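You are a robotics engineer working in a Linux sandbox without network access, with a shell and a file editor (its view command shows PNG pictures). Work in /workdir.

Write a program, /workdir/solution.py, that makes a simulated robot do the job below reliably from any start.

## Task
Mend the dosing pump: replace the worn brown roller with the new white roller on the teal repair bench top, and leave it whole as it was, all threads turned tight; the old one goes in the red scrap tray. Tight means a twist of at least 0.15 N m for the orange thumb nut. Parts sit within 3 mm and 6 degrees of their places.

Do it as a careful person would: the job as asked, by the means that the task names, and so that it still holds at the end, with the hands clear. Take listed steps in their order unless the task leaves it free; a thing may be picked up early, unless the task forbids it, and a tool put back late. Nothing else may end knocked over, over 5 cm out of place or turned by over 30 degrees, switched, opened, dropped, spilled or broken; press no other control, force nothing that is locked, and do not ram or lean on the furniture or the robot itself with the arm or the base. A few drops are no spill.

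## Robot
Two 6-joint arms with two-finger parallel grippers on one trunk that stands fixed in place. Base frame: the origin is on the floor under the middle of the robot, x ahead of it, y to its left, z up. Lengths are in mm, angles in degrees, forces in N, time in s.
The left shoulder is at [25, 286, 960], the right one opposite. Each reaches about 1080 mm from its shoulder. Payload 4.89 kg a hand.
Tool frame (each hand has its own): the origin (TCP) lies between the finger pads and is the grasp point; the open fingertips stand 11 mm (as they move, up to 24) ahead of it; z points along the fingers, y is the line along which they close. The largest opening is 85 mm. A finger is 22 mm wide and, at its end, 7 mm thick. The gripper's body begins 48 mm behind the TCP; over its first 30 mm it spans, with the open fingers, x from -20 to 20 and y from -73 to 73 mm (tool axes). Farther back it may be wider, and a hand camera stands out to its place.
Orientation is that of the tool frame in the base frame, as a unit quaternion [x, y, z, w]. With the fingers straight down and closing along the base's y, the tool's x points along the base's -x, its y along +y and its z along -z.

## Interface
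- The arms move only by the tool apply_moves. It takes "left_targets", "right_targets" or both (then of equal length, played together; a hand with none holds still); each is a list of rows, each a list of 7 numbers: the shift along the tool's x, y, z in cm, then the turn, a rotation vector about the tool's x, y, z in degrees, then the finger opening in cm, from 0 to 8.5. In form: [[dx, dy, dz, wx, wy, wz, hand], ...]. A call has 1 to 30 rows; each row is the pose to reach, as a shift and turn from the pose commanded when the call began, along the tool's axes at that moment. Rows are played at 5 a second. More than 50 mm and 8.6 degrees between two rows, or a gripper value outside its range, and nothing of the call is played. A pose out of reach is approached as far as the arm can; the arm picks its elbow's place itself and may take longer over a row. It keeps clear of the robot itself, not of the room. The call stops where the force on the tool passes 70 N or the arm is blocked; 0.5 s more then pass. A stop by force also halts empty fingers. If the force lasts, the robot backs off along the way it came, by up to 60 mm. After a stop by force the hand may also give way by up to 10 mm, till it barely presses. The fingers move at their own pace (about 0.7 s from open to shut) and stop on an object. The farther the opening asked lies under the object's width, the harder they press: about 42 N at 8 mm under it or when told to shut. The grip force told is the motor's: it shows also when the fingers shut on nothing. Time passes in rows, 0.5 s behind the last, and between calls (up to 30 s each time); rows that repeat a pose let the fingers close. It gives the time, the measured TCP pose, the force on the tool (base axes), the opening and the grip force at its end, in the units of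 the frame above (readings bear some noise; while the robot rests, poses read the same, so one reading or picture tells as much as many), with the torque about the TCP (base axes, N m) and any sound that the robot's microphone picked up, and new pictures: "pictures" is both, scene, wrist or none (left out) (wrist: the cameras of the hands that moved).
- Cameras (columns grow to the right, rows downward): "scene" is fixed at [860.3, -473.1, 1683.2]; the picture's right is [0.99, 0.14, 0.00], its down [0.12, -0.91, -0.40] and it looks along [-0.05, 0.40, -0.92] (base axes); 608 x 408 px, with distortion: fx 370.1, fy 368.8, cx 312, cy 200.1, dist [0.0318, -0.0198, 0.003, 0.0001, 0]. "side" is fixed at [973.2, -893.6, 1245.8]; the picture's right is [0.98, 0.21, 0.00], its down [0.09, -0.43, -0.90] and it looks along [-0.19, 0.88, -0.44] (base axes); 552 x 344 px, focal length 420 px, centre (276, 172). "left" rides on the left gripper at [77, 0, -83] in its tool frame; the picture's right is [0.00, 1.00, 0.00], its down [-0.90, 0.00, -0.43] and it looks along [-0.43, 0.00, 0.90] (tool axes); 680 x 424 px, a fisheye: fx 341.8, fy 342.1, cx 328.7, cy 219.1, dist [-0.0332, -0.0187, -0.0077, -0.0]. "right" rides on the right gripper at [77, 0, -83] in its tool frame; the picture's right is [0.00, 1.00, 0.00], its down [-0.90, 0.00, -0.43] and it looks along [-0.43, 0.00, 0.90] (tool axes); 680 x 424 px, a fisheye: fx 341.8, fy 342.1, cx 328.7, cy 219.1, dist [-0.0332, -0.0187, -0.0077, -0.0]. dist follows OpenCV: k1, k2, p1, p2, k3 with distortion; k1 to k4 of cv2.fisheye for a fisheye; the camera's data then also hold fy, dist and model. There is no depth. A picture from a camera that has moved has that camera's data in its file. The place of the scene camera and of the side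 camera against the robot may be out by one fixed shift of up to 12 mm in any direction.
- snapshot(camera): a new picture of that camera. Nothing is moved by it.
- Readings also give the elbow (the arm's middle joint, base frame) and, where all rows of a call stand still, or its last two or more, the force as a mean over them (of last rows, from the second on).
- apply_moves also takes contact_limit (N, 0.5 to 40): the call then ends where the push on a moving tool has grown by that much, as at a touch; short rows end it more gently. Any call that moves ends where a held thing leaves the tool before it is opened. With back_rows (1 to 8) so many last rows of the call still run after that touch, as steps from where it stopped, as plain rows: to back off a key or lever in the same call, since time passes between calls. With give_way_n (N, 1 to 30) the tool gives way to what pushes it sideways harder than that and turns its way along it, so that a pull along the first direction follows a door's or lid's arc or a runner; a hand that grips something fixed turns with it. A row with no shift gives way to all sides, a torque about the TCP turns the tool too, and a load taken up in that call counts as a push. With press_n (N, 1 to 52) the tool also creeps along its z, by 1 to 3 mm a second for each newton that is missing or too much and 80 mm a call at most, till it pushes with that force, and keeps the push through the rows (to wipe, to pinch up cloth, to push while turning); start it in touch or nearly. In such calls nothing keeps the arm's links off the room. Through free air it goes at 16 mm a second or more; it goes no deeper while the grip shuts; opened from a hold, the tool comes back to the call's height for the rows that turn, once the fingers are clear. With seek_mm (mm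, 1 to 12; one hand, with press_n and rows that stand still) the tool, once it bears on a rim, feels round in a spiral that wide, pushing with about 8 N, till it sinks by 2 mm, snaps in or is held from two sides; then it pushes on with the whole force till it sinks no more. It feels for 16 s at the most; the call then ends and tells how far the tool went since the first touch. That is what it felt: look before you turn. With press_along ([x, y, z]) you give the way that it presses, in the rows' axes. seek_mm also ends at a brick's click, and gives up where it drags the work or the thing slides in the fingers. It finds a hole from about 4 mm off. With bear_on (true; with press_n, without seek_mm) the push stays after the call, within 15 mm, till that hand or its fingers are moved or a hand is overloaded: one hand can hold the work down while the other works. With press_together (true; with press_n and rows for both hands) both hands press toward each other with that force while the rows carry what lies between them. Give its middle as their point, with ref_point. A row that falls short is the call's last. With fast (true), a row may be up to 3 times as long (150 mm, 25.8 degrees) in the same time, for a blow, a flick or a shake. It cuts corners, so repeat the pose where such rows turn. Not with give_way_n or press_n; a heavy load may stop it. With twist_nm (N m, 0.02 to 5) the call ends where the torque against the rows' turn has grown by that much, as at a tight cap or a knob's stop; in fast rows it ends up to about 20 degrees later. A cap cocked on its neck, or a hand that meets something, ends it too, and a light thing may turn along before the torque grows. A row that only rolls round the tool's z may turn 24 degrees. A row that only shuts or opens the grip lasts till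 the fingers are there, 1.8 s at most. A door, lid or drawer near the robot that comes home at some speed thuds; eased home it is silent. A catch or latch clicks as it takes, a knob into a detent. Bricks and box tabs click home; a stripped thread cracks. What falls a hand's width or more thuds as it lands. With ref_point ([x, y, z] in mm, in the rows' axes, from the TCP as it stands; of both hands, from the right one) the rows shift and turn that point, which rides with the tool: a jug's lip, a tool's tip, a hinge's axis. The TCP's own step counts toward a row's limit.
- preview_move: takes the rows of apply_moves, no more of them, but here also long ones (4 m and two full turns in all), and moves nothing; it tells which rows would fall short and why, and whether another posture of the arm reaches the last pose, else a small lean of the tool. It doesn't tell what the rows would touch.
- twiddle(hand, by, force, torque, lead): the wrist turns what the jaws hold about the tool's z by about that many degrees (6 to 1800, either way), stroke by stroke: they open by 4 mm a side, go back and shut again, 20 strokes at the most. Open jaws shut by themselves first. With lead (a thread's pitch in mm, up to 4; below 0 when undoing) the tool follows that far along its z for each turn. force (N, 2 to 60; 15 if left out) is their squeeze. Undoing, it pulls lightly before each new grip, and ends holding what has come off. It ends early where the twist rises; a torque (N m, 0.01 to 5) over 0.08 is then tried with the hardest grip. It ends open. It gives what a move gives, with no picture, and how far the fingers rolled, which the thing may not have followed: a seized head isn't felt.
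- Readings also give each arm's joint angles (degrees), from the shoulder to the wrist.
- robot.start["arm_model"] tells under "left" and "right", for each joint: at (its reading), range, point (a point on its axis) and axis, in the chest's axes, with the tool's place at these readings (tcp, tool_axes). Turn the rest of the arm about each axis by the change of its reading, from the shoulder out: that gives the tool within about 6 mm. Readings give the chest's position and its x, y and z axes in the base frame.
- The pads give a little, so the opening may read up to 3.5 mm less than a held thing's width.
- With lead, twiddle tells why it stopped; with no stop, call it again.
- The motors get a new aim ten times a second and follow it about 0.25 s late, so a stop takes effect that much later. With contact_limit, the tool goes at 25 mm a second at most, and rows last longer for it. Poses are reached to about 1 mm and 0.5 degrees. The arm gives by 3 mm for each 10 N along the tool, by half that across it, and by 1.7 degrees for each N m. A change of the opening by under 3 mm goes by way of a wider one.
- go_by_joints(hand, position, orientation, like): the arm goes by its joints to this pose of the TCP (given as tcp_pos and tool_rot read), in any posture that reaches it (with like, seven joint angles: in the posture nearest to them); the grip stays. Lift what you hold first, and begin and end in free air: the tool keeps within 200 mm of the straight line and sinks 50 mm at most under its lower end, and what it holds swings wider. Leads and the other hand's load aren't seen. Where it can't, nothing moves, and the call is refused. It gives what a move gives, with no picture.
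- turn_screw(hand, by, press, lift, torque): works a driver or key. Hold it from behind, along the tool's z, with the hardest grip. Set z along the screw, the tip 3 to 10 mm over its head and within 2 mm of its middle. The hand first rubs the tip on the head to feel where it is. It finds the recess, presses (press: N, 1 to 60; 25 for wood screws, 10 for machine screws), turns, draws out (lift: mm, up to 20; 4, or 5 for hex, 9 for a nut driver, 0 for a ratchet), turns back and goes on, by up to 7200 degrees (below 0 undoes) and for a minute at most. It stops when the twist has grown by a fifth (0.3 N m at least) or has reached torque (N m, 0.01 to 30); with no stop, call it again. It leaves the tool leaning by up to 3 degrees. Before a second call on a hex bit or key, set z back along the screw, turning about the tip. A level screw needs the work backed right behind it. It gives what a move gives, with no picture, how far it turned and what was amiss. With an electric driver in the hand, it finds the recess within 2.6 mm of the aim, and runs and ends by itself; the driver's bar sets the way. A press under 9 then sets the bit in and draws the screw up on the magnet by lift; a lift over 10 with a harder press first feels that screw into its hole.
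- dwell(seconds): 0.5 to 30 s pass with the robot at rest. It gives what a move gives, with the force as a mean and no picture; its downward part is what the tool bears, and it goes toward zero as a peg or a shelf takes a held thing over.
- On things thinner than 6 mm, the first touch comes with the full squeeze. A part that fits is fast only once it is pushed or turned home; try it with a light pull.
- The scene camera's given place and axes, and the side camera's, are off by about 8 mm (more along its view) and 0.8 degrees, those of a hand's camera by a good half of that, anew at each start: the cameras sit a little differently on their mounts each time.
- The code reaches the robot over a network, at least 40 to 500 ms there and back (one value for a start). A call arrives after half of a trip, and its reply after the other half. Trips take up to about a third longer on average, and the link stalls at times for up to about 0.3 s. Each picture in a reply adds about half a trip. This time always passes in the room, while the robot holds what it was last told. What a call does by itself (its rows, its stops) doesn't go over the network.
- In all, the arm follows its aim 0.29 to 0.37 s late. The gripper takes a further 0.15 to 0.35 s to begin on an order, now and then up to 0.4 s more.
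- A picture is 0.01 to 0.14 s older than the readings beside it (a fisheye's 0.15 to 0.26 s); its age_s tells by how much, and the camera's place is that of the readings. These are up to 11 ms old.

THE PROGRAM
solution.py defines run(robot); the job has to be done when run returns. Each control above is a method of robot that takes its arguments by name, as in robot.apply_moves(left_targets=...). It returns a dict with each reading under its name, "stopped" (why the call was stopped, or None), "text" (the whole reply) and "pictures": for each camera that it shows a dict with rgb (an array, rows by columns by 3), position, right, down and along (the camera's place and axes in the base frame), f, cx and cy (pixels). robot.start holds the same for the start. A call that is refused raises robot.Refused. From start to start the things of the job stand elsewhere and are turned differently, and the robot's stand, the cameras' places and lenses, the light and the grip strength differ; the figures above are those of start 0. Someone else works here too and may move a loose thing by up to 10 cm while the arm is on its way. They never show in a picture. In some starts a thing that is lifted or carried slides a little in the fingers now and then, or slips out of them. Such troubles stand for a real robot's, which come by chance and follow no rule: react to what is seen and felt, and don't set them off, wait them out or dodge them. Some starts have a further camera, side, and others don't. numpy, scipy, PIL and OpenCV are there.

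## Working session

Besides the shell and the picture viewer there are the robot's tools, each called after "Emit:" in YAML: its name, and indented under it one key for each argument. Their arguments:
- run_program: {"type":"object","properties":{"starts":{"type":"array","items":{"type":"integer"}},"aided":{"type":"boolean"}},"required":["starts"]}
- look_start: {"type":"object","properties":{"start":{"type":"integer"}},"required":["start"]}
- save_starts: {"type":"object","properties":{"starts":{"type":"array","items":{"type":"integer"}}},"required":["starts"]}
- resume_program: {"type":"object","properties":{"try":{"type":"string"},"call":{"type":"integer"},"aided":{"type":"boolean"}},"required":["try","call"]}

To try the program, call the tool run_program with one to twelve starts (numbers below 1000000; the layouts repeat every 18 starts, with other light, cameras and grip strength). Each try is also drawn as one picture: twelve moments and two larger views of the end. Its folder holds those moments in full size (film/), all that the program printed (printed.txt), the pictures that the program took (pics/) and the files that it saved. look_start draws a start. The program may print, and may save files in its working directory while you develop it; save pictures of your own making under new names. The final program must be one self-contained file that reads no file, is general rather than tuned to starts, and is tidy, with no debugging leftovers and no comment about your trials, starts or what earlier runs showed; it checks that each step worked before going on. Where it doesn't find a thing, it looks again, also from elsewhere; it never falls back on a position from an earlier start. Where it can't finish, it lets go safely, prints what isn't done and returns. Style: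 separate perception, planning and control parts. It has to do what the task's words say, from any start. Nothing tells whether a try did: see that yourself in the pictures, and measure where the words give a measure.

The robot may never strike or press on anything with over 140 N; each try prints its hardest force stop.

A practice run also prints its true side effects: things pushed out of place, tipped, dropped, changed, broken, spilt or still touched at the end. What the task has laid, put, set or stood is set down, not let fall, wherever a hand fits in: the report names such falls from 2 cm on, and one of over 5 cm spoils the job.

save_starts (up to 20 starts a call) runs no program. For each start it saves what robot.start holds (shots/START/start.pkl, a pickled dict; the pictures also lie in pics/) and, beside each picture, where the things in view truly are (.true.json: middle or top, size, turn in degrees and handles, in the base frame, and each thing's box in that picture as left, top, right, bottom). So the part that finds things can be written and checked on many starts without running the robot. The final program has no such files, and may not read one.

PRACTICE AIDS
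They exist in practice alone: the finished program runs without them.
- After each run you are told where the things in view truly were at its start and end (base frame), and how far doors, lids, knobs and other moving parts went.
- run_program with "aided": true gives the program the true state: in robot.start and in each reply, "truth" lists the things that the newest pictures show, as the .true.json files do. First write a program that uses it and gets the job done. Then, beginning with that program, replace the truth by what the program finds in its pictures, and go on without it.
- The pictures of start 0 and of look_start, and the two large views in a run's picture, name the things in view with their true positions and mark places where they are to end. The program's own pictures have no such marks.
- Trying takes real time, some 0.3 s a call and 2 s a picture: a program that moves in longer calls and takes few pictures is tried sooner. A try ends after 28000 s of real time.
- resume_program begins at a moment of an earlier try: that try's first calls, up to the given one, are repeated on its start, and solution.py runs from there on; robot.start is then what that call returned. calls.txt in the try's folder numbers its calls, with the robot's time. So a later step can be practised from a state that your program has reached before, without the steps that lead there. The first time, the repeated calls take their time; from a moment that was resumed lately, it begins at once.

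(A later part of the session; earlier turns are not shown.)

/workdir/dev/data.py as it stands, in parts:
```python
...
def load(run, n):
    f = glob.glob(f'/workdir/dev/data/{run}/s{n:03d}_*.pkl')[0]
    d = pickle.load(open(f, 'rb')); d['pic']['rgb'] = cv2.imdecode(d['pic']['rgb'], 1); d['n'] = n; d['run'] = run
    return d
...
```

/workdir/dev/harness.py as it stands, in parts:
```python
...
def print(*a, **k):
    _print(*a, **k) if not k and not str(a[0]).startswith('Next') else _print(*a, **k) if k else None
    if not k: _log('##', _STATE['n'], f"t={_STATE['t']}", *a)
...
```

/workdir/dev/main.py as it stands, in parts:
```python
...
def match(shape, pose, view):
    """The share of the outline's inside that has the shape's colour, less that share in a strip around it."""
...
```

```bash
cd /workdir/runs; cat > ../dev/nutlog.py <<'EOF'
import pickle,glob,re,sys,numpy as np
for d in sys.argv[1:]:
    print(d); on=False; out=[]
    for l in open(d+'/log.txt'):
        if 'fit the left' in l: on=True
        if not on: continue
        if l.startswith('##'): out.append('\n'+l[:60])
        m=re.match(r'(\d+) snapshot right',l)
        if m:
            r=pickle.load(open(f'{d}/s{int(m[1]):03d}_right.pkl','rb'))
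            c=[x for x in r['truth'] if 'nut' in x['name']]
            if c:
                x=min(c,key=lambda x:np.linalg.norm(np.array(x['centre'])-r['p']))
                if 815<x['centre'][2]<824: out.append(f"\n[{m[1]} yaw {x['yaw']} z {x['centre'][2]}]")
        m=re.match(r'(\d+) t=\S+ apply \((\d+), \[(.*?)\]\) (\{.*?\})? ?-> .* J7 (\S+) w (\S+) .* T \[(.*?)\]',l)
        if m:
            row=[float(v) for v in m[3].split(',')]
            if row[6]==0 and abs(row[5])>2.5 and out and 'yaw' in ''.join(out[-30:]): out.append(f" {m[5]}{'*' if 'STOP' in l else ''}:{m[7].split(',')[2].strip()}")
    print(''.join(out))
EOF
python ../dev/nutlog.py 009_start0 009_start4 009_start8 | cut -c1-220; grep -h STOP 009_start0/log.txt | grep twist | head -2; grep -h -i -e crack -e sound 009_*/log.txt | head
```

```text
009_start0

## 332 t=596.4 Next: fit the left thumb nut.

[406 yaw 131.0 z 823.0] 168.1:0.01
[414 yaw 155.0 z 822.0] -14.9*:-0.21
[424 yaw -7.0 z 822.0] -8.5:0.24 -1.3:0.34 6.3:0.45 10.5:0.61 14.4:0.57 17.8:0.55 22.1:0.48 28.6:0.25 36.6:0.26 45.0:0.04 52.1:0.53 54.9:0.52
[480 yaw -38.0 z 822.0] -165.1*:-0.41
[487 yaw -38.0 z 822.0] -159.8:0.48 -156.8:0.53 -153.1:0.47 -148.0:0.37 -139.8:0.25 -131.2:-0.08 -124.2:0.57 -121.3:0.58 -118.3:0.52 -115.4:0.48 -109.7:0.4 -102.8:0.13
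[543 yaw -42.0 z 822.0] -161.2*:-0.42
[550 yaw -42.0 z 822.0] -155.0:0.47
[562 yaw -43.0 z 822.0]
## 562 t=891.9 Next: fit the right thumb nut.
 -167.6:-0.54 167.4:0.03 167.8:0.02 168.2:0.0 168.0:0.0 168.2:0.01
[631 yaw 139.0 z 823.0] 167.7:0.04
[642 yaw 163.0 z 822.0] -9.0*:0.03
[649 yaw 18.0 z 822.0] -4.0:0.08 3.8:0.19 11.7:0.21 19.0:0.28 26.0:0.48 29.0:0.48 31.9:0.47 34.8:0.51 37.8:0.61
[698 yaw -28.0 z 822.0]
## 698 t=1083.2 The pump is mended.

009_start4

## 353 t=712.2 Next: fit the left thumb nut.

[427 yaw 145.0 z 823.0] 168.2:0.05
[435 yaw 168.0 z 822.0] -6.9*:-0.13
[442 yaw 12.0 z 822.0] 0.4:0.1 8.1:0.22 15.8:0.39 23.6:0.42 28.1:0.49 31.7:0.45 36.2:0.42 39.6:0.35 48.0:0.08 56.1:0.07 63.4:0.39 71.0:0.44
[503 yaw -22.0 z 822.0] -166.4*:-0.32
[509 yaw -22.0 z 822.0] -159.5:0.14 -151.8:0.43 -147.4:0.47
[530 yaw -23.0 z 822.0]
## 530 t=992.0 Next: fit the right thumb nut.
 -167.6:-0.35 167.8:0.05 168.2:0.03 167.9:0.03 168.1:0.01 168.3:0.02
[604 yaw 144.0 z 823.0] 168.3:0.02
[615 yaw 167.0 z 822.0] -10.1*:-0.09
[626 yaw 11.0 z 822.0] -4.2:0.19 3.9:0.32 11.6:0.35 18.1:0.35 23.8:0.48 28.5:0.44 34.5:0.36 42.8:0.23 50.9:0.07 58.1:0.41 63.4:0.46 70.3:0.24
[682 yaw -23.0 z 822.0] -164.1*:-0.49
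[692 yaw -18.0 z 822.0] -158.6:0.46 -155.5:0.5
[708 yaw -21.0 z 822.0]
## 708 t=1276.9 The pump is mended.

009_start8

## 339 t=776.8 Next: fit the left thumb nut.

[417 yaw 121.0 z 823.0] 168.4:0.03
[426 yaw 144.0 z 822.0] -5.9*:-0.07
[438 yaw -14.0 z 822.0] -2.1:0.22 5.8:0.27 13.6:0.39 20.1:0.44 23.6:0.48 26.5:0.52 29.4:0.56
[477 yaw -49.0 z 822.0]
## 477 t=1037.4 Next: fit the right thumb nut.
 -167.8:-0.51 167.7:0.0 167.9:0.02 167.7:0.03 168.2:-0.02 168.2:0.02
[547 yaw 142.0 z 823.0] 168.3:0.01
[558 yaw 164.0 z 822.0] -7.4*:-0.01
[569 yaw 17.0 z 822.0] -3.5:0.13 4.0:0.21 11.9:0.26 19.8:0.43 25.5:0.44 30.0:0.48 35.0:0.61 37.8:0.51 42.6:0.47 47.3:0.41 53.2:0.32 61.7:0.07
[630 yaw -27.0 z 822.0] -164.4*:-0.35
[641 yaw -27.0 z 822.0] -160.2:0.26 -151.8:0.01 -145.0:0.45 -140.0:0.49 -134.5:0.42 -126.5:0.31 -118.1:0.1 -110.3:0.23 -102.8:0.55 -97.4:0.29 -89.9:0.28 -81.3:-0.03
[697 yaw -30.0 z 822.0] -166.9*:-0.27
[708 yaw -30.0 z 822.0] -160.4:0.06 -152.1:-0.07 -144.3:0.17 -137.1:0.53 -130.9:0.45 -122.5:0.29 -113.8:0.04 -106.6:0.3 -98.9:0.38 -91.4:0.42 -83.0:0.24 -74.7:0.07
[764 yaw -33.0 z 822.0] -164.4*:-0.2
[770 yaw -33.0 z 822.0] -160.8:0.31 -152.5:0.15 -144.3:-0.01 -137.3:0.55 -129.0:0.45 -120.7:0.31 -112.7:0.13 -104.7:0.19 -97.0:0.49 -89.1:0.35 -80.5:0.26 -72.2:-0.06
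[826 yaw -35.0 z 822.0] -165.7*:-0.13
[837 yaw -35.0 z 822.0] -161.5:0.35 -153.2:0.26 -144.9:0.09 -137.5:0.38 -129.7:0.52 -121.3:0.33 -113.1:0.17 -104.4:-0.07 -97.9:0.55 -89.6:0.41 -81.3:0.37 -72.9:0.13
[893 yaw -38.0 z 822.0] -165.8*:-0.06
[903 yaw -38.0 z 822.0] -161.1:0.42 -152.8:0.34 -144.5:0.16 -136.7:0.17 -129.2:0.52 -120.9:0.27 -112.9:0.24 -104.3:0.1 -97.0:0.44 -89.1:0.37 -81.2:0.3 -72.7:0.23
[959 yaw -41.0 z 822.0] -165.6*:-0.01
[970 yaw -41.0 z 822.0] -160.5:0.48 -155.1:0.42 -147.0:0.24 -138.6:0.09 -131.1:0.41 -124.1:0.47 -118.0:0.34 -109.9:0.23 -101.5:0.07 -94.2:0.39 -86.7:0.45 -81.3:0.39
## 1027 t=1989.8 Not done: "fit the right thumb nut" and the
420 t=728.4 apply (15, [0.0, 0.0, 0.09, 0.0, 0.0, -23.6, 0.0]) {'twist_nm': 0.12} -> [846.4, -110.8, 841.4] J7 -14.9 w 24.4 F [-1.3, 0.5, 1.1] T [-0.07, -0.04, -0.21] STOP stopped in row 9 (right hand): the torque grew by the amount asked; the commanded pose is now the measured one
483 t=802.4 apply (15, [0.0, 0.0, 0.09, 0.0, 0.0, -23.9, 0.0]) {'twist_nm': 0.12} -> [846.3, -111.2, 841.8] J7 -165.1 w 24.9 F [0.3, 0.8, -0.8] T [0.01, 0.0, -0.41] STOP stopped in row 2 (right hand): the torque grew by the amount asked; the commanded pose is now the measured one
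```

```bash
cd /workdir/runs; sed -n '/fit the rotor/,/fit the cover/p' 009_start15/log.txt | grep -v -e snapshot -e '> track_pump' -e dwell -e '> has' -e '> conf' | cut -c1-190 | sed 's/ T \[[^]]*\]//' | sed -n '1,95p'
```

```text
## 298 t=596.8 Next: fit the rotor disc.
  > grasp rotor disc 
  < grasp ([700.7, -214.9, 772.4], [0.0, 0.0, -1.0], 33) cpu 0.2
  > take rotor disc [700.7, -214.9, 772.4] 33
299 t=600.1 apply (8, [10.6, 13.55, 3.81, 0.36, 0.03, -0.12, 3.3])  -> [700.4, -216.1, 800.8] J7 -38.9 w 33.3 F [1.4, 0.1, -0.5] 
    match blue 0.95
  < confirm True cpu 0.1
      ~ rotor disc err [-0.0, -0.9, -0.1] yaw -0.2 tilt 0.0/0 | pump [886.1, -221.7, 739.9] -44.98 bias [0.23, -0.11, -0.63]
302 t=603.5 apply (4, [-0.12, 0.1, 1.85, -0.06, -0.15, 0.34, 3.3]) {'contact_limit': 6} -> [701.5, -212.9, 782.8] J7 -38.9 w 33.3 F [0.3, 0.5, -0.2] 
303 t=605.0 apply (3, [0.19, -0.08, 0.68, 0.17, 0.19, 0.34, 3.3]) {'contact_limit': 6} -> [700.8, -215.5, 775.4] J7 -38.5 w 33.3 F [0.1, -0.4, 0.7] 
304 t=606.3 apply (2, [-0.05, 0.05, 0.24, -0.12, -0.3, -0.07, 3.3]) {'contact_limit': 6} -> [701.1, -214.4, 772.7] J7 -38.6 w 33.3 F [-0.1, -0.3, -0.6] 
305 t=607.6 apply (2, [0.05, -0.0, -0.03, 0.17, 0.19, -0.02, 3.3]) {'contact_limit': 6} -> [700.0, -214.2, 772.7] J7 -38.4 w 33.3 F [0.9, 0.1, 0.1] 
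306 t=608.9 apply (2, [-0.01, -0.1, -0.03, -0.36, -0.03, -0.07, 3.3]) {'contact_limit': 6} -> [700.5, -215.1, 773.5] J7 -38.5 w 33.3 F [0.3, 0.6, -0.5] 
307 t=610.2 apply (2, [-0.04, 0.0, 0.05, 0.09, -0.21, -0.07, 3.3]) {'contact_limit': 6} -> [700.7, -215.1, 772.5] J7 -38.6 w 33.3 F [-0.2, 0.2, -0.9] 
308 t=611.5 apply (2, [-0.03, 0.02, -0.05, -0.07, 0.47, -0.07, 3.3]) {'contact_limit': 6} -> [700.7, -214.9, 773.5] J7 -38.5 w 33.3 F [0.5, -0.8, -0.1] 
309 t=612.9 apply (1, [0.0, 0.0, 0.0, 0.0, 0.0, 0.0, 0.0])  -> [700.8, -214.9, 773.4] J7 -38.5 w 18.0 F [0.1, 0.0, -0.1] 
    match blue 0.93
  < confirm True cpu 0.1
  > lift 11
      ~ HELD rotor disc err [-0.3, -1.2, -0.1] yaw -0.0 tilt 0.0/0 | pump [886.1, -221.7, 739.9] -44.98 bias [0.2, -0.11, -0.61]
312 t=616.3 apply (3, [0.0, 0.0, -1.1, 0.0, 0.0, 0.0, 0.0]) {'contact_limit': 8} -> [700.7, -214.2, 783.4] J7 -38.4 w 18.0 F [0.2, -0.1, -0.2] 
  > insert rotor disc
    match blue 0.97
    in_hand [-1.1, 0.0, 2.4] [-0.0, -3.8, 0.3]
  < has_slid False cpu 0.2
      ~ HELD rotor disc err [-1.3, -1.5, -0.2] yaw -0.0 tilt 0.0/0 | pump [886.1, -221.7, 739.9] -44.98 bias [0.26, -0.12, -0.61]
315 t=622.6 apply (14, [-12.63, -13.56, -6.78, 0.0, 0.0, -0.09, 0.0])  -> [887.5, -222.3, 851.7] J7 -40.4 w 18.0 F [-1.3, 0.1, -0.2] 
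  < track_pump True cpu 0.1
    match blue 0.98
    in_hand [-0.8, 0.0, 2.0] [0.0, -3.1, -0.0]
  < has_slid False cpu 0.2
      ~ HELD rotor disc err [-0.6, -1.7, 0.3] yaw -0.0 tilt 0.0/0; white roller err [0.9, -0.2, -0.0] yaw 0.0 tilt 0.0/0 | pump [886.2, -221.8, 739.9] -45.01 bias [0.24, -0.16, -0.62]
318 t=625.9 apply (1, [0.02, 0.14, 0.24, 0.0, 0.0, -0.06, 0.0]) {'contact_limit': 4} -> [886.5, -221.2, 849.2] J7 -40.3 w 18.0 F [-1.4, 0.0, 0.1] 
319 t=627.2 apply (2, [0.03, 0.0, 0.58, 0.0, 0.0, -0.06, 0.0]) {'contact_limit': 4} -> [885.9, -220.8, 843.0] J7 -40.8 w 18.0 F [-0.5, -0.9, 0.2] 
320 t=628.5 apply (2, [0.02, -0.07, 0.26, -0.0, -0.0, 0.45, 0.0]) {'contact_limit': 4} -> [885.5, -222.1, 840.2] J7 -40.4 w 18.0 F [-0.5, 1.0, -0.3] 
321 t=629.8 apply (2, [-0.1, -0.0, -0.02, 0.0, 0.0, -0.06, 0.0]) {'contact_limit': 6} -> [886.7, -221.3, 840.1] J7 -40.3 w 18.0 F [-0.7, 0.0, -1.3] 
322 t=631.0 apply (2, [0.04, 0.03, -0.03, 0.0, 0.0, -0.06, 0.0]) {'contact_limit': 6} -> [885.9, -221.2, 840.5] J7 -40.3 w 18.0 F [0.4, -0.5, -1.1] 
323 t=632.3 apply (2, [-0.01, -0.04, 0.01, 0.0, 0.0, -0.06, 0.0]) {'contact_limit': 6} -> [885.9, -221.3, 840.4] J7 -40.3 w 18.0 F [-0.2, -0.2, 0.0] 
324 t=633.6 apply (2, [-0.02, -0.03, -0.0, 0.0, 0.0, -0.06, 0.0]) {'contact_limit': 6} -> [886.6, -221.5, 840.4] J7 -40.3 w 18.0 F [-0.6, -0.1, -0.5] 
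325 t=634.9 apply (2, [0.02, 0.03, -0.0, 0.0, 0.0, -0.06, 0.0]) {'contact_limit': 6} -> [886.5, -221.4, 840.5] J7 -40.3 w 18.0 F [-0.7, -0.6, -0.2] 
326 t=636.9 apply (8, [-0.0, -0.0, 1.11, 0.0, 0.0, 0.0, 0.0]) {'contact_limit': 4} -> [885.9, -221.7, 836.5] J7 -40.3 w 18.0 F [-0.9, -0.7, 0.0] STOP stopped in row 6 
327 t=644.0 apply (3, [0.0, 0.0, 0.0, 0.0, 0.0, 0.0, 0.0]) {'press_n': 8, 'seek_mm': 4, 'press_along': [-0.01, -0.0, 1.0]} -> [884.5, -223.2, 832.0] J7 -40.6 w 18.0 F [0.1, 1.5, 1.5] T [-0.0
  < insert -0.4168992592408358 cpu 1.8
  > release
328 t=645.5 apply (1, [0.0, 0.0, 0.0, 0.0, 0.0, 0.0, 2.6])  -> [884.6, -223.1, 832.0] J7 -40.6 w 26.4 F [0.2, -0.2, 0.2] 
329 t=647.0 apply (3, [-0.03, 0.01, -3.0, 0.0, 0.0, 0.0, 2.6])  -> [885.1, -223.5, 862.1] J7 -40.6 w 26.4 F [-0.6, -0.8, 0.5] 
  > check_seated rotor disc
  < track_pump True cpu 0.1
    match blue 0.95
## 331 t=648.2 Trying again: the rotor disc did not show on its seat.
  > search rotor disc
      ~ white roller err [0.9, -0.1, -0.0] yaw -0.0 tilt 0.0/0 | pump [886.2, -221.7, 739.9] -45.0 bias [0.22, -0.15, -0.66]
332 t=651.5 apply (1, [-0.21, 0.07, 0.15, 0.08, 0.41, -0.22, 8.5])  -> [885.3, -221.4, 860.1] J7 -40.7 w 85.1 F [1.6, -0.1, -0.8] 
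      ~ white roller err [0.9, -0.1, -0.0] yaw -0.0 tilt 0.0/0 | pump [886.2, -221.7, 739.9] -45.0 bias [0.25, -0.14, -0.7]
335 t=657.0 apply (13, [-0.03, -0.06, -0.04, -0.12, 0.03, 75.18, 8.5])  -> [886.5, -221.5, 860.8] J7 34.4 w 85.1 F [-0.2, -0.1, 0.2] 
  > recognise rotor disc 
    match blue 0.98
    match blue 0.96
  < recognise ([885.5, -222.3, 797.5], [-0.01, -0.0, 1.0]) cpu 3.9
  > grasp rotor disc 
  < grasp ([885.4, -222.3, 830.0], [0.0, 0.0, -1.0], 33) cpu 0.2
  > take rotor disc [885.4, -222.3, 830.0] 33
      ~ rotor disc err [0.4, -0.3, -1.5] yaw 0.1 tilt 0.5/0; white roller err [0.9, -0.1, -0.0] yaw -0.0 tilt 0.0/0 | pump [886.2, -221.7, 739.9] -45.0 bias [0.21, -0.17, -0.73]
338 t=667.5 apply (13, [0.08, -0.12, 0.21, 0.18, 0.21, -75.14, 3.3])  -> [885.2, -222.3, 858.6] J7 -40.8 w 32.7 F [0.2, 0.2, 0.2] 
    match blue 0.99
  < confirm True cpu 0.1
      ~ rotor disc err [0.2, -0.6, -1.5] yaw 0.1 tilt 0.5/0; white roller err [0.9, -0.1, -0.0] yaw -0.0 tilt 0.0/0 | pump [886.2, -221.7, 739.9] -45.0 bias [0.18, -0.18, -0.71]
341 t=670.9 apply (4, [0.01, 0.01, 1.9, 0.13, -0.32, 0.07, 3.3]) {'contact_limit': 6} -> [885.4, -222.4, 840.2] J7 -40.7 w 32.7 F [-0.4, -0.4, -0.9] 
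342 t=672.3 apply (3, [0.03, 0.03, 0.65, 0.13, -0.32, 0.07, 3.3]) {'contact_limit': 6} -> [885.2, -222.2, 833.8] J7 -40.8 w 32.7 F [-1.0, -0.8, -0.5] 
343 t=673.6 apply (2, [0.03, 0.0, 0.31, -0.07, 0.47, 0.11, 3.3]) {'contact_limit': 6} -> [884.5, -222.2, 830.7] J7 -40.4 w 32.7 F [0.5, 0.3, -0.5] 
344 t=674.9 apply (2, [-0.02, -0.05, 0.0, 0.09, -0.21, -0.29, 3.3]) {'contact_limit': 6} -> [884.2, -222.3, 830.7] J7 -40.4 w 32.7 F [-0.1, 0.5, 0.7] 
345 t=676.2 apply (2, [-0.05, -0.06, 0.0, 0.04, -0.11, -0.29, 3.3]) {'contact_limit': 6} -> [885.4, -222.6, 830.8] J7 -40.9 w 32.7 F [-0.3, -0.6, 0.7] 
346 t=677.5 apply (2, [0.02, 0.04, 0.01, -0.41, 0.08, 0.22, 3.3]) {'contact_limit': 6} -> [885.4, -222.7, 830.9] J7 -41.0 w 32.7 F [-0.4, 0.1, -0.4] 
347 t=678.8 apply (2, [0.01, 0.05, 0.02, 0.38, 0.28, 0.22, 3.3]) {'contact_limit': 6} -> [884.5, -222.2, 830.9] J7 -40.9 w 32.7 F [-0.9, -1.7, 0.1] 
348 t=680.1 apply (2, [-0.02, -0.05, 0.02, 0.04, -0.11, 0.22, 3.3]) {'contact_limit': 6} -> [885.3, -222.4, 829.8] J7 -40.4 w 32.7 F [-0.5, 0.1, -0.1] 
349 t=681.8 apply (1, [0.0, 0.0, 0.0, 0.0, 0.0, 0.0, 0.0])  -> [885.4, -222.4, 830.0] J7 -40.4 w 18.0 F [0.0, 2.0, 1.2] 
    match blue 0.94
  < confirm True cpu 0.1
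  > lift 11
      ~ HELD rotor disc err [-1.1, -1.4, -1.5] yaw 0.5 tilt 0.5/0; white roller err [0.9, -0.1, -0.0] yaw -0.0 tilt 0.0/0 | pump [886.2, -221.7, 739.9] -45.0 bias [0.22, -0.2, -0.71]
352 t=684.9 apply (3, [-0.0, -0.01, -1.1, 0.0, 0.0, 0.0, 0.0]) {'contact_limit': 8} -> [885.3, -222.4, 840.6] J7 -40.4 w 18.0 F [-0.7, 0.4, -0.7] 
  > insert rotor disc
    match blue 0.94
    in_hand [-0.7, 0.0, 0.5] [-0.0, -2.8, 0.4]
  < has_slid False cpu 0.2
      ~ HELD rotor disc err [-1.2, -1.4, -1.9] yaw 0.5 tilt 0.4/0; white roller err [0.9, -0.1, -0.0] yaw -0.0 tilt 0.0/0 | pump [886.2, -221.7, 739.9] -45.0 bias [0.21, -0.21, -0.73]
355 t=688.1 apply (1, [-0.24, 0.01, -0.88, -0.03, 0.44, 0.46, 0.0])  -> [885.9, -220.6, 849.2] J7 -39.6 w 18.0 F [-0.4, -1.1, 0.6] 
  < track_pump True cpu 0.1
    match blue 0.98
    in_hand [-0.7, 0.0, 0.5] [-0.0, -2.7, 0.7]
  < has_slid False cpu 0.1
      ~ HELD rotor disc err [-0.9, -0.8, -1.5] yaw 1.0 tilt 0.2/1; white roller err [0.9, 0.0, -0.0] yaw -0.0 tilt 0.0/0 | pump [886.3, -221.6, 739.9] -44.99 bias [0.26, -0.19, -0.69]
358 t=691.8 apply (3, [-0.09, -0.07, 0.66, -0.03, -0.17, -0.02, 0.0]) {'contact_limit': 4} -> [887.1, -220.9, 843.1] J7 -39.7 w 18.0 F [0.3, 0.4, 0.4] 
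359 t=693.1 apply (2, [-0.02, 0.04, 0.37, -0.03, -0.17, -0.02, 0.0]) {'contact_limit': 4} -> [887.3, -219.9, 839.4] J7 -39.8 w 18.0 F [-0.4, 0.5, -0.7] 
360 t=694.4 apply (2, [0.07, -0.01, 0.0, 0.31, 0.21, -0.02, 0.0]) {'contact_limit': 6} -> [887.2, -219.8, 838.6] J7 -39.6 w 18.0 F [0.2, 0.1, -0.1] 
```

```bash
cd /workdir/runs; for d in 009_*; do echo $d; grep -e '< insert' -e 'seek_mm' -e 'press_home' -e '< grasp' -e '< recog' $d/log.txt | cut -c1-100 | tr '\n' ';' | sed 's/  */ /g'; echo; grep 'match' $d/log.txt | awk '{printf "%s:%s ", substr($2,1,2), $3}'; echo; done
```

```text
009_start0
 < recognise ([714.3, -9.1, 739.6], [0.0, 0.0, 1.0]) cpu 1.6; < grasp ([885.7, -150.8, 826.5], [0.0, -0.0, -1.0], 72) cpu 7.2; < grasp ([886.1, -150.6, 831.1], [0.0, 0.0, -1.0], 33) cpu 7.4; < grasp ([872.4, -165.2, 811.1], [-0.1, -0.36, -0.93], 35.5) cpu 1.8; < grasp ([714.3, -9.1, 773.6], [0.0, 0.0, -1.0], 35.5) cpu 0.2; < insert -0.17247528013160718 cpu 1.5; < grasp ([716.4, -157.7, 772.1], [0.0, 0.0, -1.0], 33) cpu 0.2;302 t=554.7 apply (3, [0.0, 0.0, 0.0, 0.0, 0.0, 0.0, 0.0]) {'press_n': 8, 'seek_mm': 4, 'press_along; < insert 0.0499360166270435 cpu 1.9; < grasp ([794.4, -257.2, 761.5], [0.0, -0.0, -1.0], 72) cpu 0.2; < insert 0.21363612825894052 cpu 1.4; < grasp ([772.7, -94.1, 767.0], [0.0, 0.0, -1.0], 42) cpu 0.2; < insert 0.4703548480806603 cpu 1.7; < grasp ([889.2, -310.8, 767.0], [0.0, 0.0, -1.0], 42) cpu 0.2;592 t=934.4 apply (3, [0.0, 0.0, 0.0, 0.0, 0.0, 0.0, 0.0]) {'press_n': 8, 'seek_mm': 4, 'press_along; < insert -0.05126310438299697 cpu 1.6;
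re:1.0 re:0.94 pa:0.99 pa:1.0 or:1.0 or:1.0 pa:0.96 bl:0.98 bl:0.91 re:0.87 re:0.89 pa:1.0 pa:0.96 pa:0.99 bl:0.91 bl:0.88 bl:0.96 bl:0.99 bl:0.92 pa:0.96 pa:0.97 pa:0.95 or:1.0 or:1.0 or:1.0 or:0.98 or:1.0 or:1.0 or:1.0 or:0.99 or:0.99 or:1.0 
009_start15
 < recognise ([804.9, -26.5, 739.9], [0.0, 0.0, 1.0]) cpu 1.5; < grasp ([885.7, -222.1, 826.8], [0.0, -0.0, -1.0], 72) cpu 7.2; < grasp ([886.0, -221.9, 831.4], [0.0, 0.0, -1.0], 33) cpu 7.1; < grasp ([875.6, -232.4, 808.9], [0.0, 0.0, -1.0], 35.5) cpu 0.3; < grasp ([804.9, -26.5, 773.9], [0.0, 0.0, -1.0], 35.5) cpu 0.2;296 t=593.2 apply (3, [0.0, 0.0, 0.0, 0.0, 0.0, 0.0, 0.0]) {'press_n': 8, 'seek_mm': 4, 'press_along; < insert 0.14079566140367206 cpu 1.5; < grasp ([700.7, -214.9, 772.4], [0.0, 0.0, -1.0], 33) cpu 0.2;327 t=644.0 apply (3, [0.0, 0.0, 0.0, 0.0, 0.0, 0.0, 0.0]) {'press_n': 8, 'seek_mm': 4, 'press_along; < insert -0.4168992592408358 cpu 1.8; < recognise ([885.5, -222.3, 797.5], [-0.01, -0.0, 1.0]) cpu 3.9; < grasp ([885.4, -222.3, 830.0], [0.0, 0.0, -1.0], 33) cpu 0.2;366 t=708.3 apply (3, [0.0, 0.0, 0.0, 0.0, 0.0, 0.0, 0.0]) {'press_n': 8, 'seek_mm': 4, 'press_along; < insert -1.7939908527778243 cpu 1.2; < grasp ([783.0, -315.7, 761.8], [0.0, -0.0, -1.0], 72) cpu 0.2; < insert 0.5237047457026165 cpu 1.6; < grasp ([772.2, -165.6, 767.2], [0.0, 0.0, -1.0], 42) cpu 0.2; < insert 0.6150702791205731 cpu 1.6; < grasp ([845.7, -396.6, 767.2], [0.0, 0.0, -1.0], 42) cpu 0.2; < insert 0.33903310905657236 cpu 1.9;
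re:1.0 re:0.99 pa:0.97 pa:0.99 or:1.0 or:1.0 pa:0.97 bl:0.99 bl:0.95 re:0.92 re:0.95 pa:0.98 pa:1.0 pa:1.0 bl:0.95 bl:0.93 bl:0.97 bl:0.98 bl:0.95 bl:0.98 bl:0.96 bl:0.99 bl:0.94 bl:0.94 bl:0.98 bl:0.95 pa:0.96 pa:0.97 pa:0.96 or:1.0 or:1.0 or:1.0 or:1.0 or:1.0 or:1.0 or:1.0 or:1.0 or:1.0 or:1.0 
009_start4
 < recognise ([673.5, -107.0, 739.4], [0.0, 0.0, 1.0]) cpu 1.5; < grasp ([850.0, -257.1, 826.3], [0.0, -0.0, -1.0], 72) cpu 7.2; < grasp ([850.7, -256.6, 830.9], [0.0, 0.0, -1.0], 33) cpu 7.3; < grasp ([835.6, -271.6, 809.0], [-0.26, -0.27, -0.93], 35.5) cpu 1.8; < grasp ([673.5, -107.0, 773.4], [0.0, 0.0, -1.0], 35.5) cpu 0.2; < insert 0.07106522963510997 cpu 1.5; < grasp ([680.9, -264.9, 771.9], [0.0, 0.0, -1.0], 33) cpu 0.2; < insert -0.22826932547684464 cpu 1.8; < grasp ([759.0, -363.0, 761.3], [0.0, -0.0, -1.0], 72) cpu 0.2; < insert 0.6257771430925914 cpu 1.4; < grasp ([736.9, -186.6, 766.8], [0.0, 0.0, -1.0], 42) cpu 0.2; < insert 0.1586890672546133 cpu 1.5; < grasp ([853.4, -417.4, 766.8], [0.0, 0.0, -1.0], 42) cpu 0.2; < insert 0.29311490537850204 cpu 1.9;
re:1.0 re:0.99 pa:0.97 pa:1.0 or:1.0 or:1.0 pa:0.96 bl:0.98 bl:0.95 re:0.92 re:0.93 pa:0.96 pa:1.0 pa:0.94 bl:0.94 bl:0.91 bl:0.96 bl:0.98 bl:0.99 pa:0.96 pa:0.97 pa:0.96 or:1.0 or:1.0 or:1.0 or:1.0 or:1.0 or:1.0 or:1.0 or:1.0 or:1.0 or:1.0 
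009_start8
 < recognise ([738.3, -115.3, 739.7], [0.0, 0.0, 1.0]) cpu 1.5; < grasp ([885.5, -150.8, 826.6], [0.0, -0.0, -1.0], 72) cpu 7.1; < grasp ([886.4, -150.2, 831.2], [0.0, 0.0, -1.0], 33) cpu 7.1; < grasp ([872.4, -164.9, 811.2], [-0.1, -0.36, -0.93], 35.5) cpu 1.8; < grasp ([738.3, -115.3, 773.7], [0.0, 0.0, -1.0], 35.5) cpu 0.2;279 t=662.2 apply (3, [0.0, 0.0, 0.0, 0.0, 0.0, 0.0, 0.0]) {'press_n': 8, 'seek_mm': 4, 'press_along; < insert -0.19289044238860242 cpu 1.6; < grasp ([686.6, -158.1, 772.2], [0.0, 0.0, -1.0], 33) cpu 0.2;309 t=720.4 apply (3, [0.0, 0.0, 0.0, 0.0, 0.0, 0.0, 0.0]) {'press_n': 8, 'seek_mm': 4, 'press_along; < insert -0.5173506251613844 cpu 1.8; < grasp ([796.4, -241.4, 761.6], [0.0, -0.0, -1.0], 72) cpu 0.2; < insert 0.5944805936672992 cpu 1.5; < grasp ([788.2, -81.3, 767.1], [0.0, 0.0, -1.0], 42) cpu 0.2;365 t=826.9 apply (3, [0.0, 0.0, 0.0, 0.0, 0.0, 0.0, 0.0]) {'press_n': 8, 'seek_mm': 4, 'press_along; < insert 0.19212687483536683 cpu 1.6; < grasp ([888.0, -309.5, 767.1], [0.0, 0.0, -1.0], 42) cpu 0.2;506 t=1096.5 apply (3, [0.0, 0.0, 0.0, 0.0, 0.0, 0.0, 0.0]) {'press_n': 8, 'seek_mm': 4, 'press_alon; < insert 0.14493578341125612 cpu 1.9;
re:0.98 re:0.99 pa:0.97 pa:1.0 or:1.0 or:1.0 pa:0.96 bl:0.98 bl:0.98 re:0.89 re:0.9 pa:0.95 pa:0.92 pa:0.75 bl:0.97 bl:0.88 bl:0.95 bl:0.94 bl:0.91 pa:0.97 pa:0.97 pa:0.97 or:1.0 or:0.94 or:0.95 or:0.96 or:1.0 or:1.0 or:0.99 or:0.99 or:1.0 
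```

```bash
cd /workdir/runs; for d in 008_*; do echo $d $(grep -c . $d/printed.txt); done | tr '\n' ' '; echo; grep -l -i -e 'left the tool' -e 'ABORT' -e 'no longer' 00[5-8]*/printed.txt; grep -h -o "stop .\{10,70\}" 00[5-8]*/printed.txt | sed 's/row [0-9]*/row N/' | sort | uniq -c | sort -rn | head; tail -12 008_start9/printed.txt | cut -c1-260; cat ../dev/exp8.py | tail -42
```

```text
008_start1 1 008_start10 1 008_start11 1 008_start12 1 008_start13 1 008_start2 1 008_start3 1 008_start5 1 008_start6 1 008_start7 1 008_start8 3 008_start9 4 
006_start10/printed.txt
007_start15/printed.txt
007_start5/printed.txt
008_start9/printed.txt
     29 stop stopped in row N (right hand): the force on the tool changed by as mu
     25 stop stopped in row N (right hand): the force on the tool changed by as muc
      4 stop stopped in row N (right hand): the torque grew by the amount asked; t
      1 stop stopped in row N (right hand): the held thing left the tool; the comm
EV 0 up tcp [869.9  15.2 865.1] w 17.8 shift [110.3  -7.5  46.7] ([820.0, -46.0, 761.0], 178) None None
EV 0 across tcp [870.1  14.8 864.9] w 0.1 shift [-24.3  -7.3  21.4] ([847.0, -30.0, 750.0], 90) stopped in row 1 (right hand): the held thing left the tool; the commanded pose is now the measured one None
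EV rest {'name': 'white roller', 'centre': [847.0, -30.0, 750.0], 'size': [20.0, 19.0, 26.0], 'yaw': -64.0, 'tilt': 90, 'foot_top_z': [737.0, 762.0]}
ABORT lying t 43.3 pos [846.9 -29.9 830.3] err [-0.1  0.1  0.3] [ 0.11 -0.04 -0.33] w 40.1 gf 0.1 F [ 0.   0.1 -0.6] T [ 0.03 -0.02 -0.01] stop 
    c = pos(t, 'blue rotor disc', a.p) + [0, .3, 0]
    W = [np.array(x['centre']) for x in t if x['name'] == 'white roller' and x['centre'][2] < 770][0]
    u = np.array([.7071, -.7071, 0]); v = np.array([.7071, .7071, 0])
    a.go(at(c - 40*v, 980), down(45), hold=1); shot(robot, 'pump_high')
    for y in (45, 135, -45, -135):
        a.go(at(c, 885)); turn_to(a, y); a.go(at(c, 885), down(y), hold=1); shot(robot, 'pump')
    turn_to(a, 45)
    def loose(t):
        q = [x for x in t if x['name'] == 'white roller' and np.linalg.norm(np.array(x['centre'][:2]) - c[:2]) > 25]
        return q[0] if q else None
    for k in range(5):
        d = W - [60,-420,0]; lean = 22 if np.hypot(d[0], d[1]) > 890 else 0
        R = down(45, lean); off = -16*R[:,2]
        a.go(at(W, 870) + off - 20*v, R, g=40); a.go(at(W, 800) + off, hold=1); q = loose(shot(robot, 'white_pre'))
        if q is None: raise Lost('unseen')
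        if np.linalg.norm(q['centre'] - W) > 3: print('EV moved', k, W, q)
        W = np.array(q['centre'])
        if q['tilt'] > 5: raise Lost('lying')
        a.go(at(W, 783) + off); q = loose(shot(robot, 'white_pre1'))
        if np.linalg.norm(q['centre'] - W) > 3: print('EV moved late', k, W, q); W = np.array(q['centre']); continue
        a.go(at(W, 758) + off, step=10, hold=1); a.go(g=0); q0 = loose(shot(robot, 'white_grip'))
        if np.linalg.norm(q0['centre'] - W) > 3: print('EV moved very late', k, W, q0)
        o0 = a.mR.T @ (q0['centre'] - a.mp)
        P = c - 150*v + (k % 2) * 60*u - 40*u
        ok = True
        for name, p, st in (('up', at(a.p, 865), 20), ('across', at(P, 865), 40), ('down', at(P, 785), 20)):
            r = a.go(p, step=st); q = loose(shot(robot, 'white_' + name))
            o = a.mR.T @ (q['centre'] - a.mp) if q else None
            if r['stopped'] or q is None or np.linalg.norm(o - o0) > 1.6 or q['tilt'] > 2 or a.width < 8:
                print('EV', k, name, 'tcp', a.mp, 'w', a.width, 'shift', None if o is None else np.round(o - o0, 1), q and (q['centre'], q['tilt']), r['stopped'], r.get('sound'))
                if o is not None: o0 = o
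            if a.width < 8: ok = False; break
        if ok:
            a.go(at(P, 760), step=2, contact_limit=3); a.go(g=40)
        a.go(at(a.p, 870), g=40); q = loose(shot(robot, 'white_left'))
        if q is None: raise Lost('unseen')
        if not ok: print('EV rest', q)
        W = np.array(q['centre'])
        if q['tilt'] > 5:
            for y in (45, 135): a.go(at(W, 830), down(y)); shot(robot, 'white_lying')
            raise Lost('lying')
    print('EV end', time.time() - T0)
```

```bash
cd /workdir/dev; ls; wc -l src/*.py; cat b.sh mk.sh; cat src/1_shapes.py
```

```text
a.py
b.sh
cal.pkl
cal.py
cal2.pkl
core.py
data
data.py
exp6.py
exp7.py
exp8.py
fake.py
fake_all.log
harness.py
lib0.py
m0.png
m1.png
main.py
mk.sh
mont.py
nutlog.py
src
t1.py
t2.py
t3.py
t4.py
t5.py
t6.py
t7.py
t8.py
u1.py
u2.py
u3.py
u4.py
u5.py
u6.py
u7.py
u8.py
u9.py
vis.py
  219 src/1_shapes.py
  322 src/2_perception.py
  371 src/3_planning.py
  653 src/4_control.py
   34 src/5_job.py
 1599 total
#!/bin/sh
cd /workdir/dev; cat src/[1-5]_*.py > main.py
#!/bin/sh
# mk.sh [extra files]: builds solution.py with the logging harness
cd /workdir/dev; ./b.sh; cat main.py harness.py "$@" > /workdir/solution.py
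"""Mends the dosing pump: opens it, swaps the worn roller for the new one, closes it and tightens the nuts.

The right hand does the work and its camera does the measuring. The file has five parts: shapes, perception,
planning, control and the job. Lengths are in mm, angles in degrees, forces in N and torques in N m.
"""
import itertools
from dataclasses import dataclass
from functools import cached_property, lru_cache

import cv2
import numpy as np
from scipy import ndimage
from scipy.spatial.transform import Rotation

# ======================================================================================================================
# Shapes: poses, and the build of the things and of the hand
# ======================================================================================================================

X, Y, Z = np.eye(3)


def length(v):
    return np.linalg.norm(v, axis=-1)


def unit(v):
    return v / np.maximum(length(v), 1e-9)[..., None]


def wrapped(angle, period=360):
    return (angle + period / 2) % period - period / 2


def bearing(v):
    return np.degrees(np.arctan2(v[1], v[0]))


def angle_between(a, b):
    return np.degrees(np.arccos(np.clip(unit(a) @ unit(b), -1, 1)))


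def turned(axis, angle=1.0):
    return cv2.Rodrigues(np.radians(angle) * np.asarray(axis, float))[0]


def rotation_vector(R):
    return Rotation.from_matrix(R).as_rotvec(degrees=True)


def swing(a, b):
    """The shortest rotation that takes direction a to direction b."""
    return turned(unit(np.cross(a, b)), angle_between(a, b))


def pointing_down(heading, lean=0.0):
    """Tool axes with the fingers down and the camera facing the heading; lean tips the fingers that way."""
    return turned(Z, heading) @ turned(Y, 180 - lean)


class Pose:
    """A position p and axes R."""

    def __init__(self, p=(0, 0, 0), R=np.eye(3)):
        self.p, self.R = np.array(p, float), np.array(R, float)

    def __mul__(self, other):
        return Pose(self.apply(other.p), self.R @ other.R)

    def inverse(self):
        return Pose(-self.R.T @ self.p, self.R.T)

    def apply(self, points):
        return np.asarray(points) @ self.R.T + self.p

    def raised(self, height):
        return Pose(self.p + height * Z, self.R)

    def nudged(self, twist):
        """Shifted by twist[:3] and turned on the spot by the rotation vector twist[3:]."""
        return Pose(self.p + twist[:3], turned(twist[3:]) @ self.R)

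    def toward(self, other, share):
        return self.nudged(share * np.r_[other.p - self.p, rotation_vector(other.R @ self.R.T)])

    @property
    def axis(self):
        return self.R[:, 2]

    @property
    def yaw(self):
        return bearing(self.R[:, 0])

    @property
    def tilt(self):
        return angle_between(self.axis, Z)


def cylinder(radius, low, high, at=(0, 0), corners=40):
    around = np.arange(corners) * 2 * np.pi / corners
    rim = np.c_[np.cos(around), np.sin(around)] * radius + at
    return np.vstack([np.c_[rim, np.full(corners, z)] for z in {low, high}])


def block(x, y, z, step=np.inf):
    """A box as its corners or, with a step, as a grid of points."""
    sides = [np.unique(np.linspace(a, b, 2 + int(abs(b - a) / step))) for a, b in (x, y, z)]
    return np.array(list(itertools.product(*sides)))


def rounded_block(x, y, z, radius):
    ball = unit(np.array([d for d in itertools.product((0, 0.5, 1), repeat=3) if max(d) == 1]))
    corners = block(x, y, z)
    outward = np.sign(corners - corners.mean(0))
    return (corners[:, None] + radius * outward[:, None] * (ball - 1)).reshape(-1, 3)


def both_sides(solid, axis=0):
    return [solid, solid * (1 - 2 * np.eye(3)[axis])]


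@dataclass(frozen=True, eq=False)
class Shape:
    """A thing as a union of convex solids, in a frame at the middle of its foot."""
    colour: str
    solids: list            # what shows in its outline
    holes: list = ()        # rims of the openings that show from above
    unseen: list = ()       # further solids that take up room
    symmetry: int = 0       # the turn about z that brings it onto itself; 0 if it is round
    reversible: bool = False
    width: float = 0        # between the fingers
    band: tuple = (0, 0)    # the heights between which the fingers hold it
    depth: float = 0        # how far the fingertips like to pass the middle of that band
    entry: float = 0        # how far above its seat it meets its pins

    @cached_property
    def bulk(self):
        return [*self.solids, *self.unseen]

    @cached_property
    def points(self):
        return np.vstack(self.bulk)

    @cached_property
    def middle(self):
        return (self.points.min(0) + self.points.max(0)) / 2

    @cached_property
    def radius(self):
        return length(self.points - self.middle).max()


# The pump's frame lies on the bench under the rotor, x along the row of studs and y toward the motor housing.
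STUD_X, PIN_RADIUS, PIN_ANGLES = 56, 18.9, (-90, 30, 150)
PINS = [turned(Z, angle) @ X * PIN_RADIUS for angle in PIN_ANGLES]
ROLLER_SEAT, DISC_SEAT, COVER_SEAT, NUT_SEAT = 33, 59, 65, 74
NUT_TOP, THREAD_PITCH, THREAD_LENGTH = 14, 1.0, 6.0
LABEL = np.array([38.7, 84.3, 51.4])

NUT = Shape('orange', [cylinder(13, 5.3, NUT_TOP), cylinder(7, 0, 6)], holes=[cylinder(6, 15, 15)],
            width=26, band=(5.3, NUT_TOP), depth=6, entry=12)
COVER = Shape('pale', [block((-68, 68), (-28, 28), (0, 9), step=12)], symmetry=180, reversible=True,
              width=56, band=(0, 9), depth=2.5, entry=21)
DISC = Shape('blue', [cylinder(27, 5, 6), cylinder(8, 6, 20)], unseen=[cylinder(27, 0, 6)],
             holes=[cylinder(2.85, 6, 6, pin[:2], corners=16) for pin in PINS], symmetry=120,
             width=17, band=(7, 19), depth=4.5, entry=6)
WHITE_ROLLER, BROWN_ROLLER = (Shape(colour, [cylinder(9.85, 0, 26.2)], reversible=True,
                                    width=19.5, band=(0, 26), depth=3, entry=32) for colour in ('pale', 'brown'))
TRAY = Shape('red', [rounded_block((-65, 65), (-50, 50), (0, 26), 3)], symmetry=180)
TRAY_FLOOR = 4
TRAY_BULK = [block((-65, 65), (-50, 50), (0, TRAY_FLOOR)), *both_sides(block((61, 65), (-50, 50), (0, 26))),
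             *both_sides(block((-65, 65), (46, 50), (0, 26)), axis=1)]
PUMP = Shape('not teal',
             [rounded_block((-75.4, 75.4), (-60.5, 112.5), (2.5, 22), 4),
              rounded_block((-75.4, 75.4), (56.3, 112.5), (10, 51), 3.8),
              *both_sides(rounded_block((46, 66), (-28, 28), (20, COVER_SEAT), 1.7))],
             unseen=[block((-68, 68), (-47, 56), (0, 28)), cylinder(28, 0, ROLLER_SEAT),
                     *both_sides(block((27.5, 35), (-68, 0), (0, 49))), *both_sides(block((26, 37), (-50, -41), (0, 51))),
                     *[np.vstack([block((28, 45), (0, 0), (0, 54)) @ turned(Z, a).T for a in (first, first + 20)])
                       for first in range(0, 180, 20)],
                     *both_sides(cylinder(3, 0, 86, (STUD_X, 0), corners=12))])
PIN_SOLIDS = [cylinder(2.5, 0, COVER_SEAT, pin[:2], corners=12) for pin in PINS]

FULL_OPENING = 85
PAD_HALF_WIDTH, PAD_LENGTH, PAD_THICKNESS = 11, 38, 7
CAMERA_ON_HAND = Pose((77, 0, -83), np.array([Y, (-0.9025, 0, -0.4307), (-0.4307, 0, 0.9025)]).T)


def fingertip(opening):
    """How far the fingertips stand ahead of the TCP."""
    return float(np.interp(opening, (20, 26, 40, 56, 70, 85), (24, 23.7, 22.6, 19.9, 16.5, 11.3)))


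@lru_cache(maxsize=None)
def finger_solids(opening):
    """The pads, the backs of the fingers and their links, in the tool frame."""
    tip, face = fingertip(opening), opening / 2
    root, back = tip - PAD_LENGTH, face + PAD_THICKNESS
    pad = block((-PAD_HALF_WIDTH, PAD_HALF_WIDTH), (face, back), (root, tip), step=4.5)
    spine = np.vstack([block((-7, 7), (back, back + 3), (tip - 5, tip - 5), step=5),
                       block((-8, 8), (back, back + 9), (root, root), step=5)])
    links = np.vstack([block((-17, 17), (face + 2, face + 34), (root - 2, root - 2), step=9),
                       block((-20, 20), (12, 73), (-80, -80), step=15)])
    return [side for solid in (pad, spine, links) for side in both_sides(solid, axis=1)]


HAND_BODY = np.vstack([block((-20, 20), (-73, 73), (-48, -48), step=14), block((55, 100), (-22, 22), (-110, -65), step=20),
                       *[cylinder(radius, z, z, corners=18) for radius, z in ((48, -80), (50, -130), (58, -185), (60, -240))]])


@dataclass(eq=False)
class Thing:
    name: str
    shape: Shape
    pose: Pose = None       # None while it is in the hand or its place isn't known
    seat: Pose = None       # its place in the pump's frame
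    mounted: bool = False   # it sits on the pump and moves with it
    last_seen: np.ndarray = None
```

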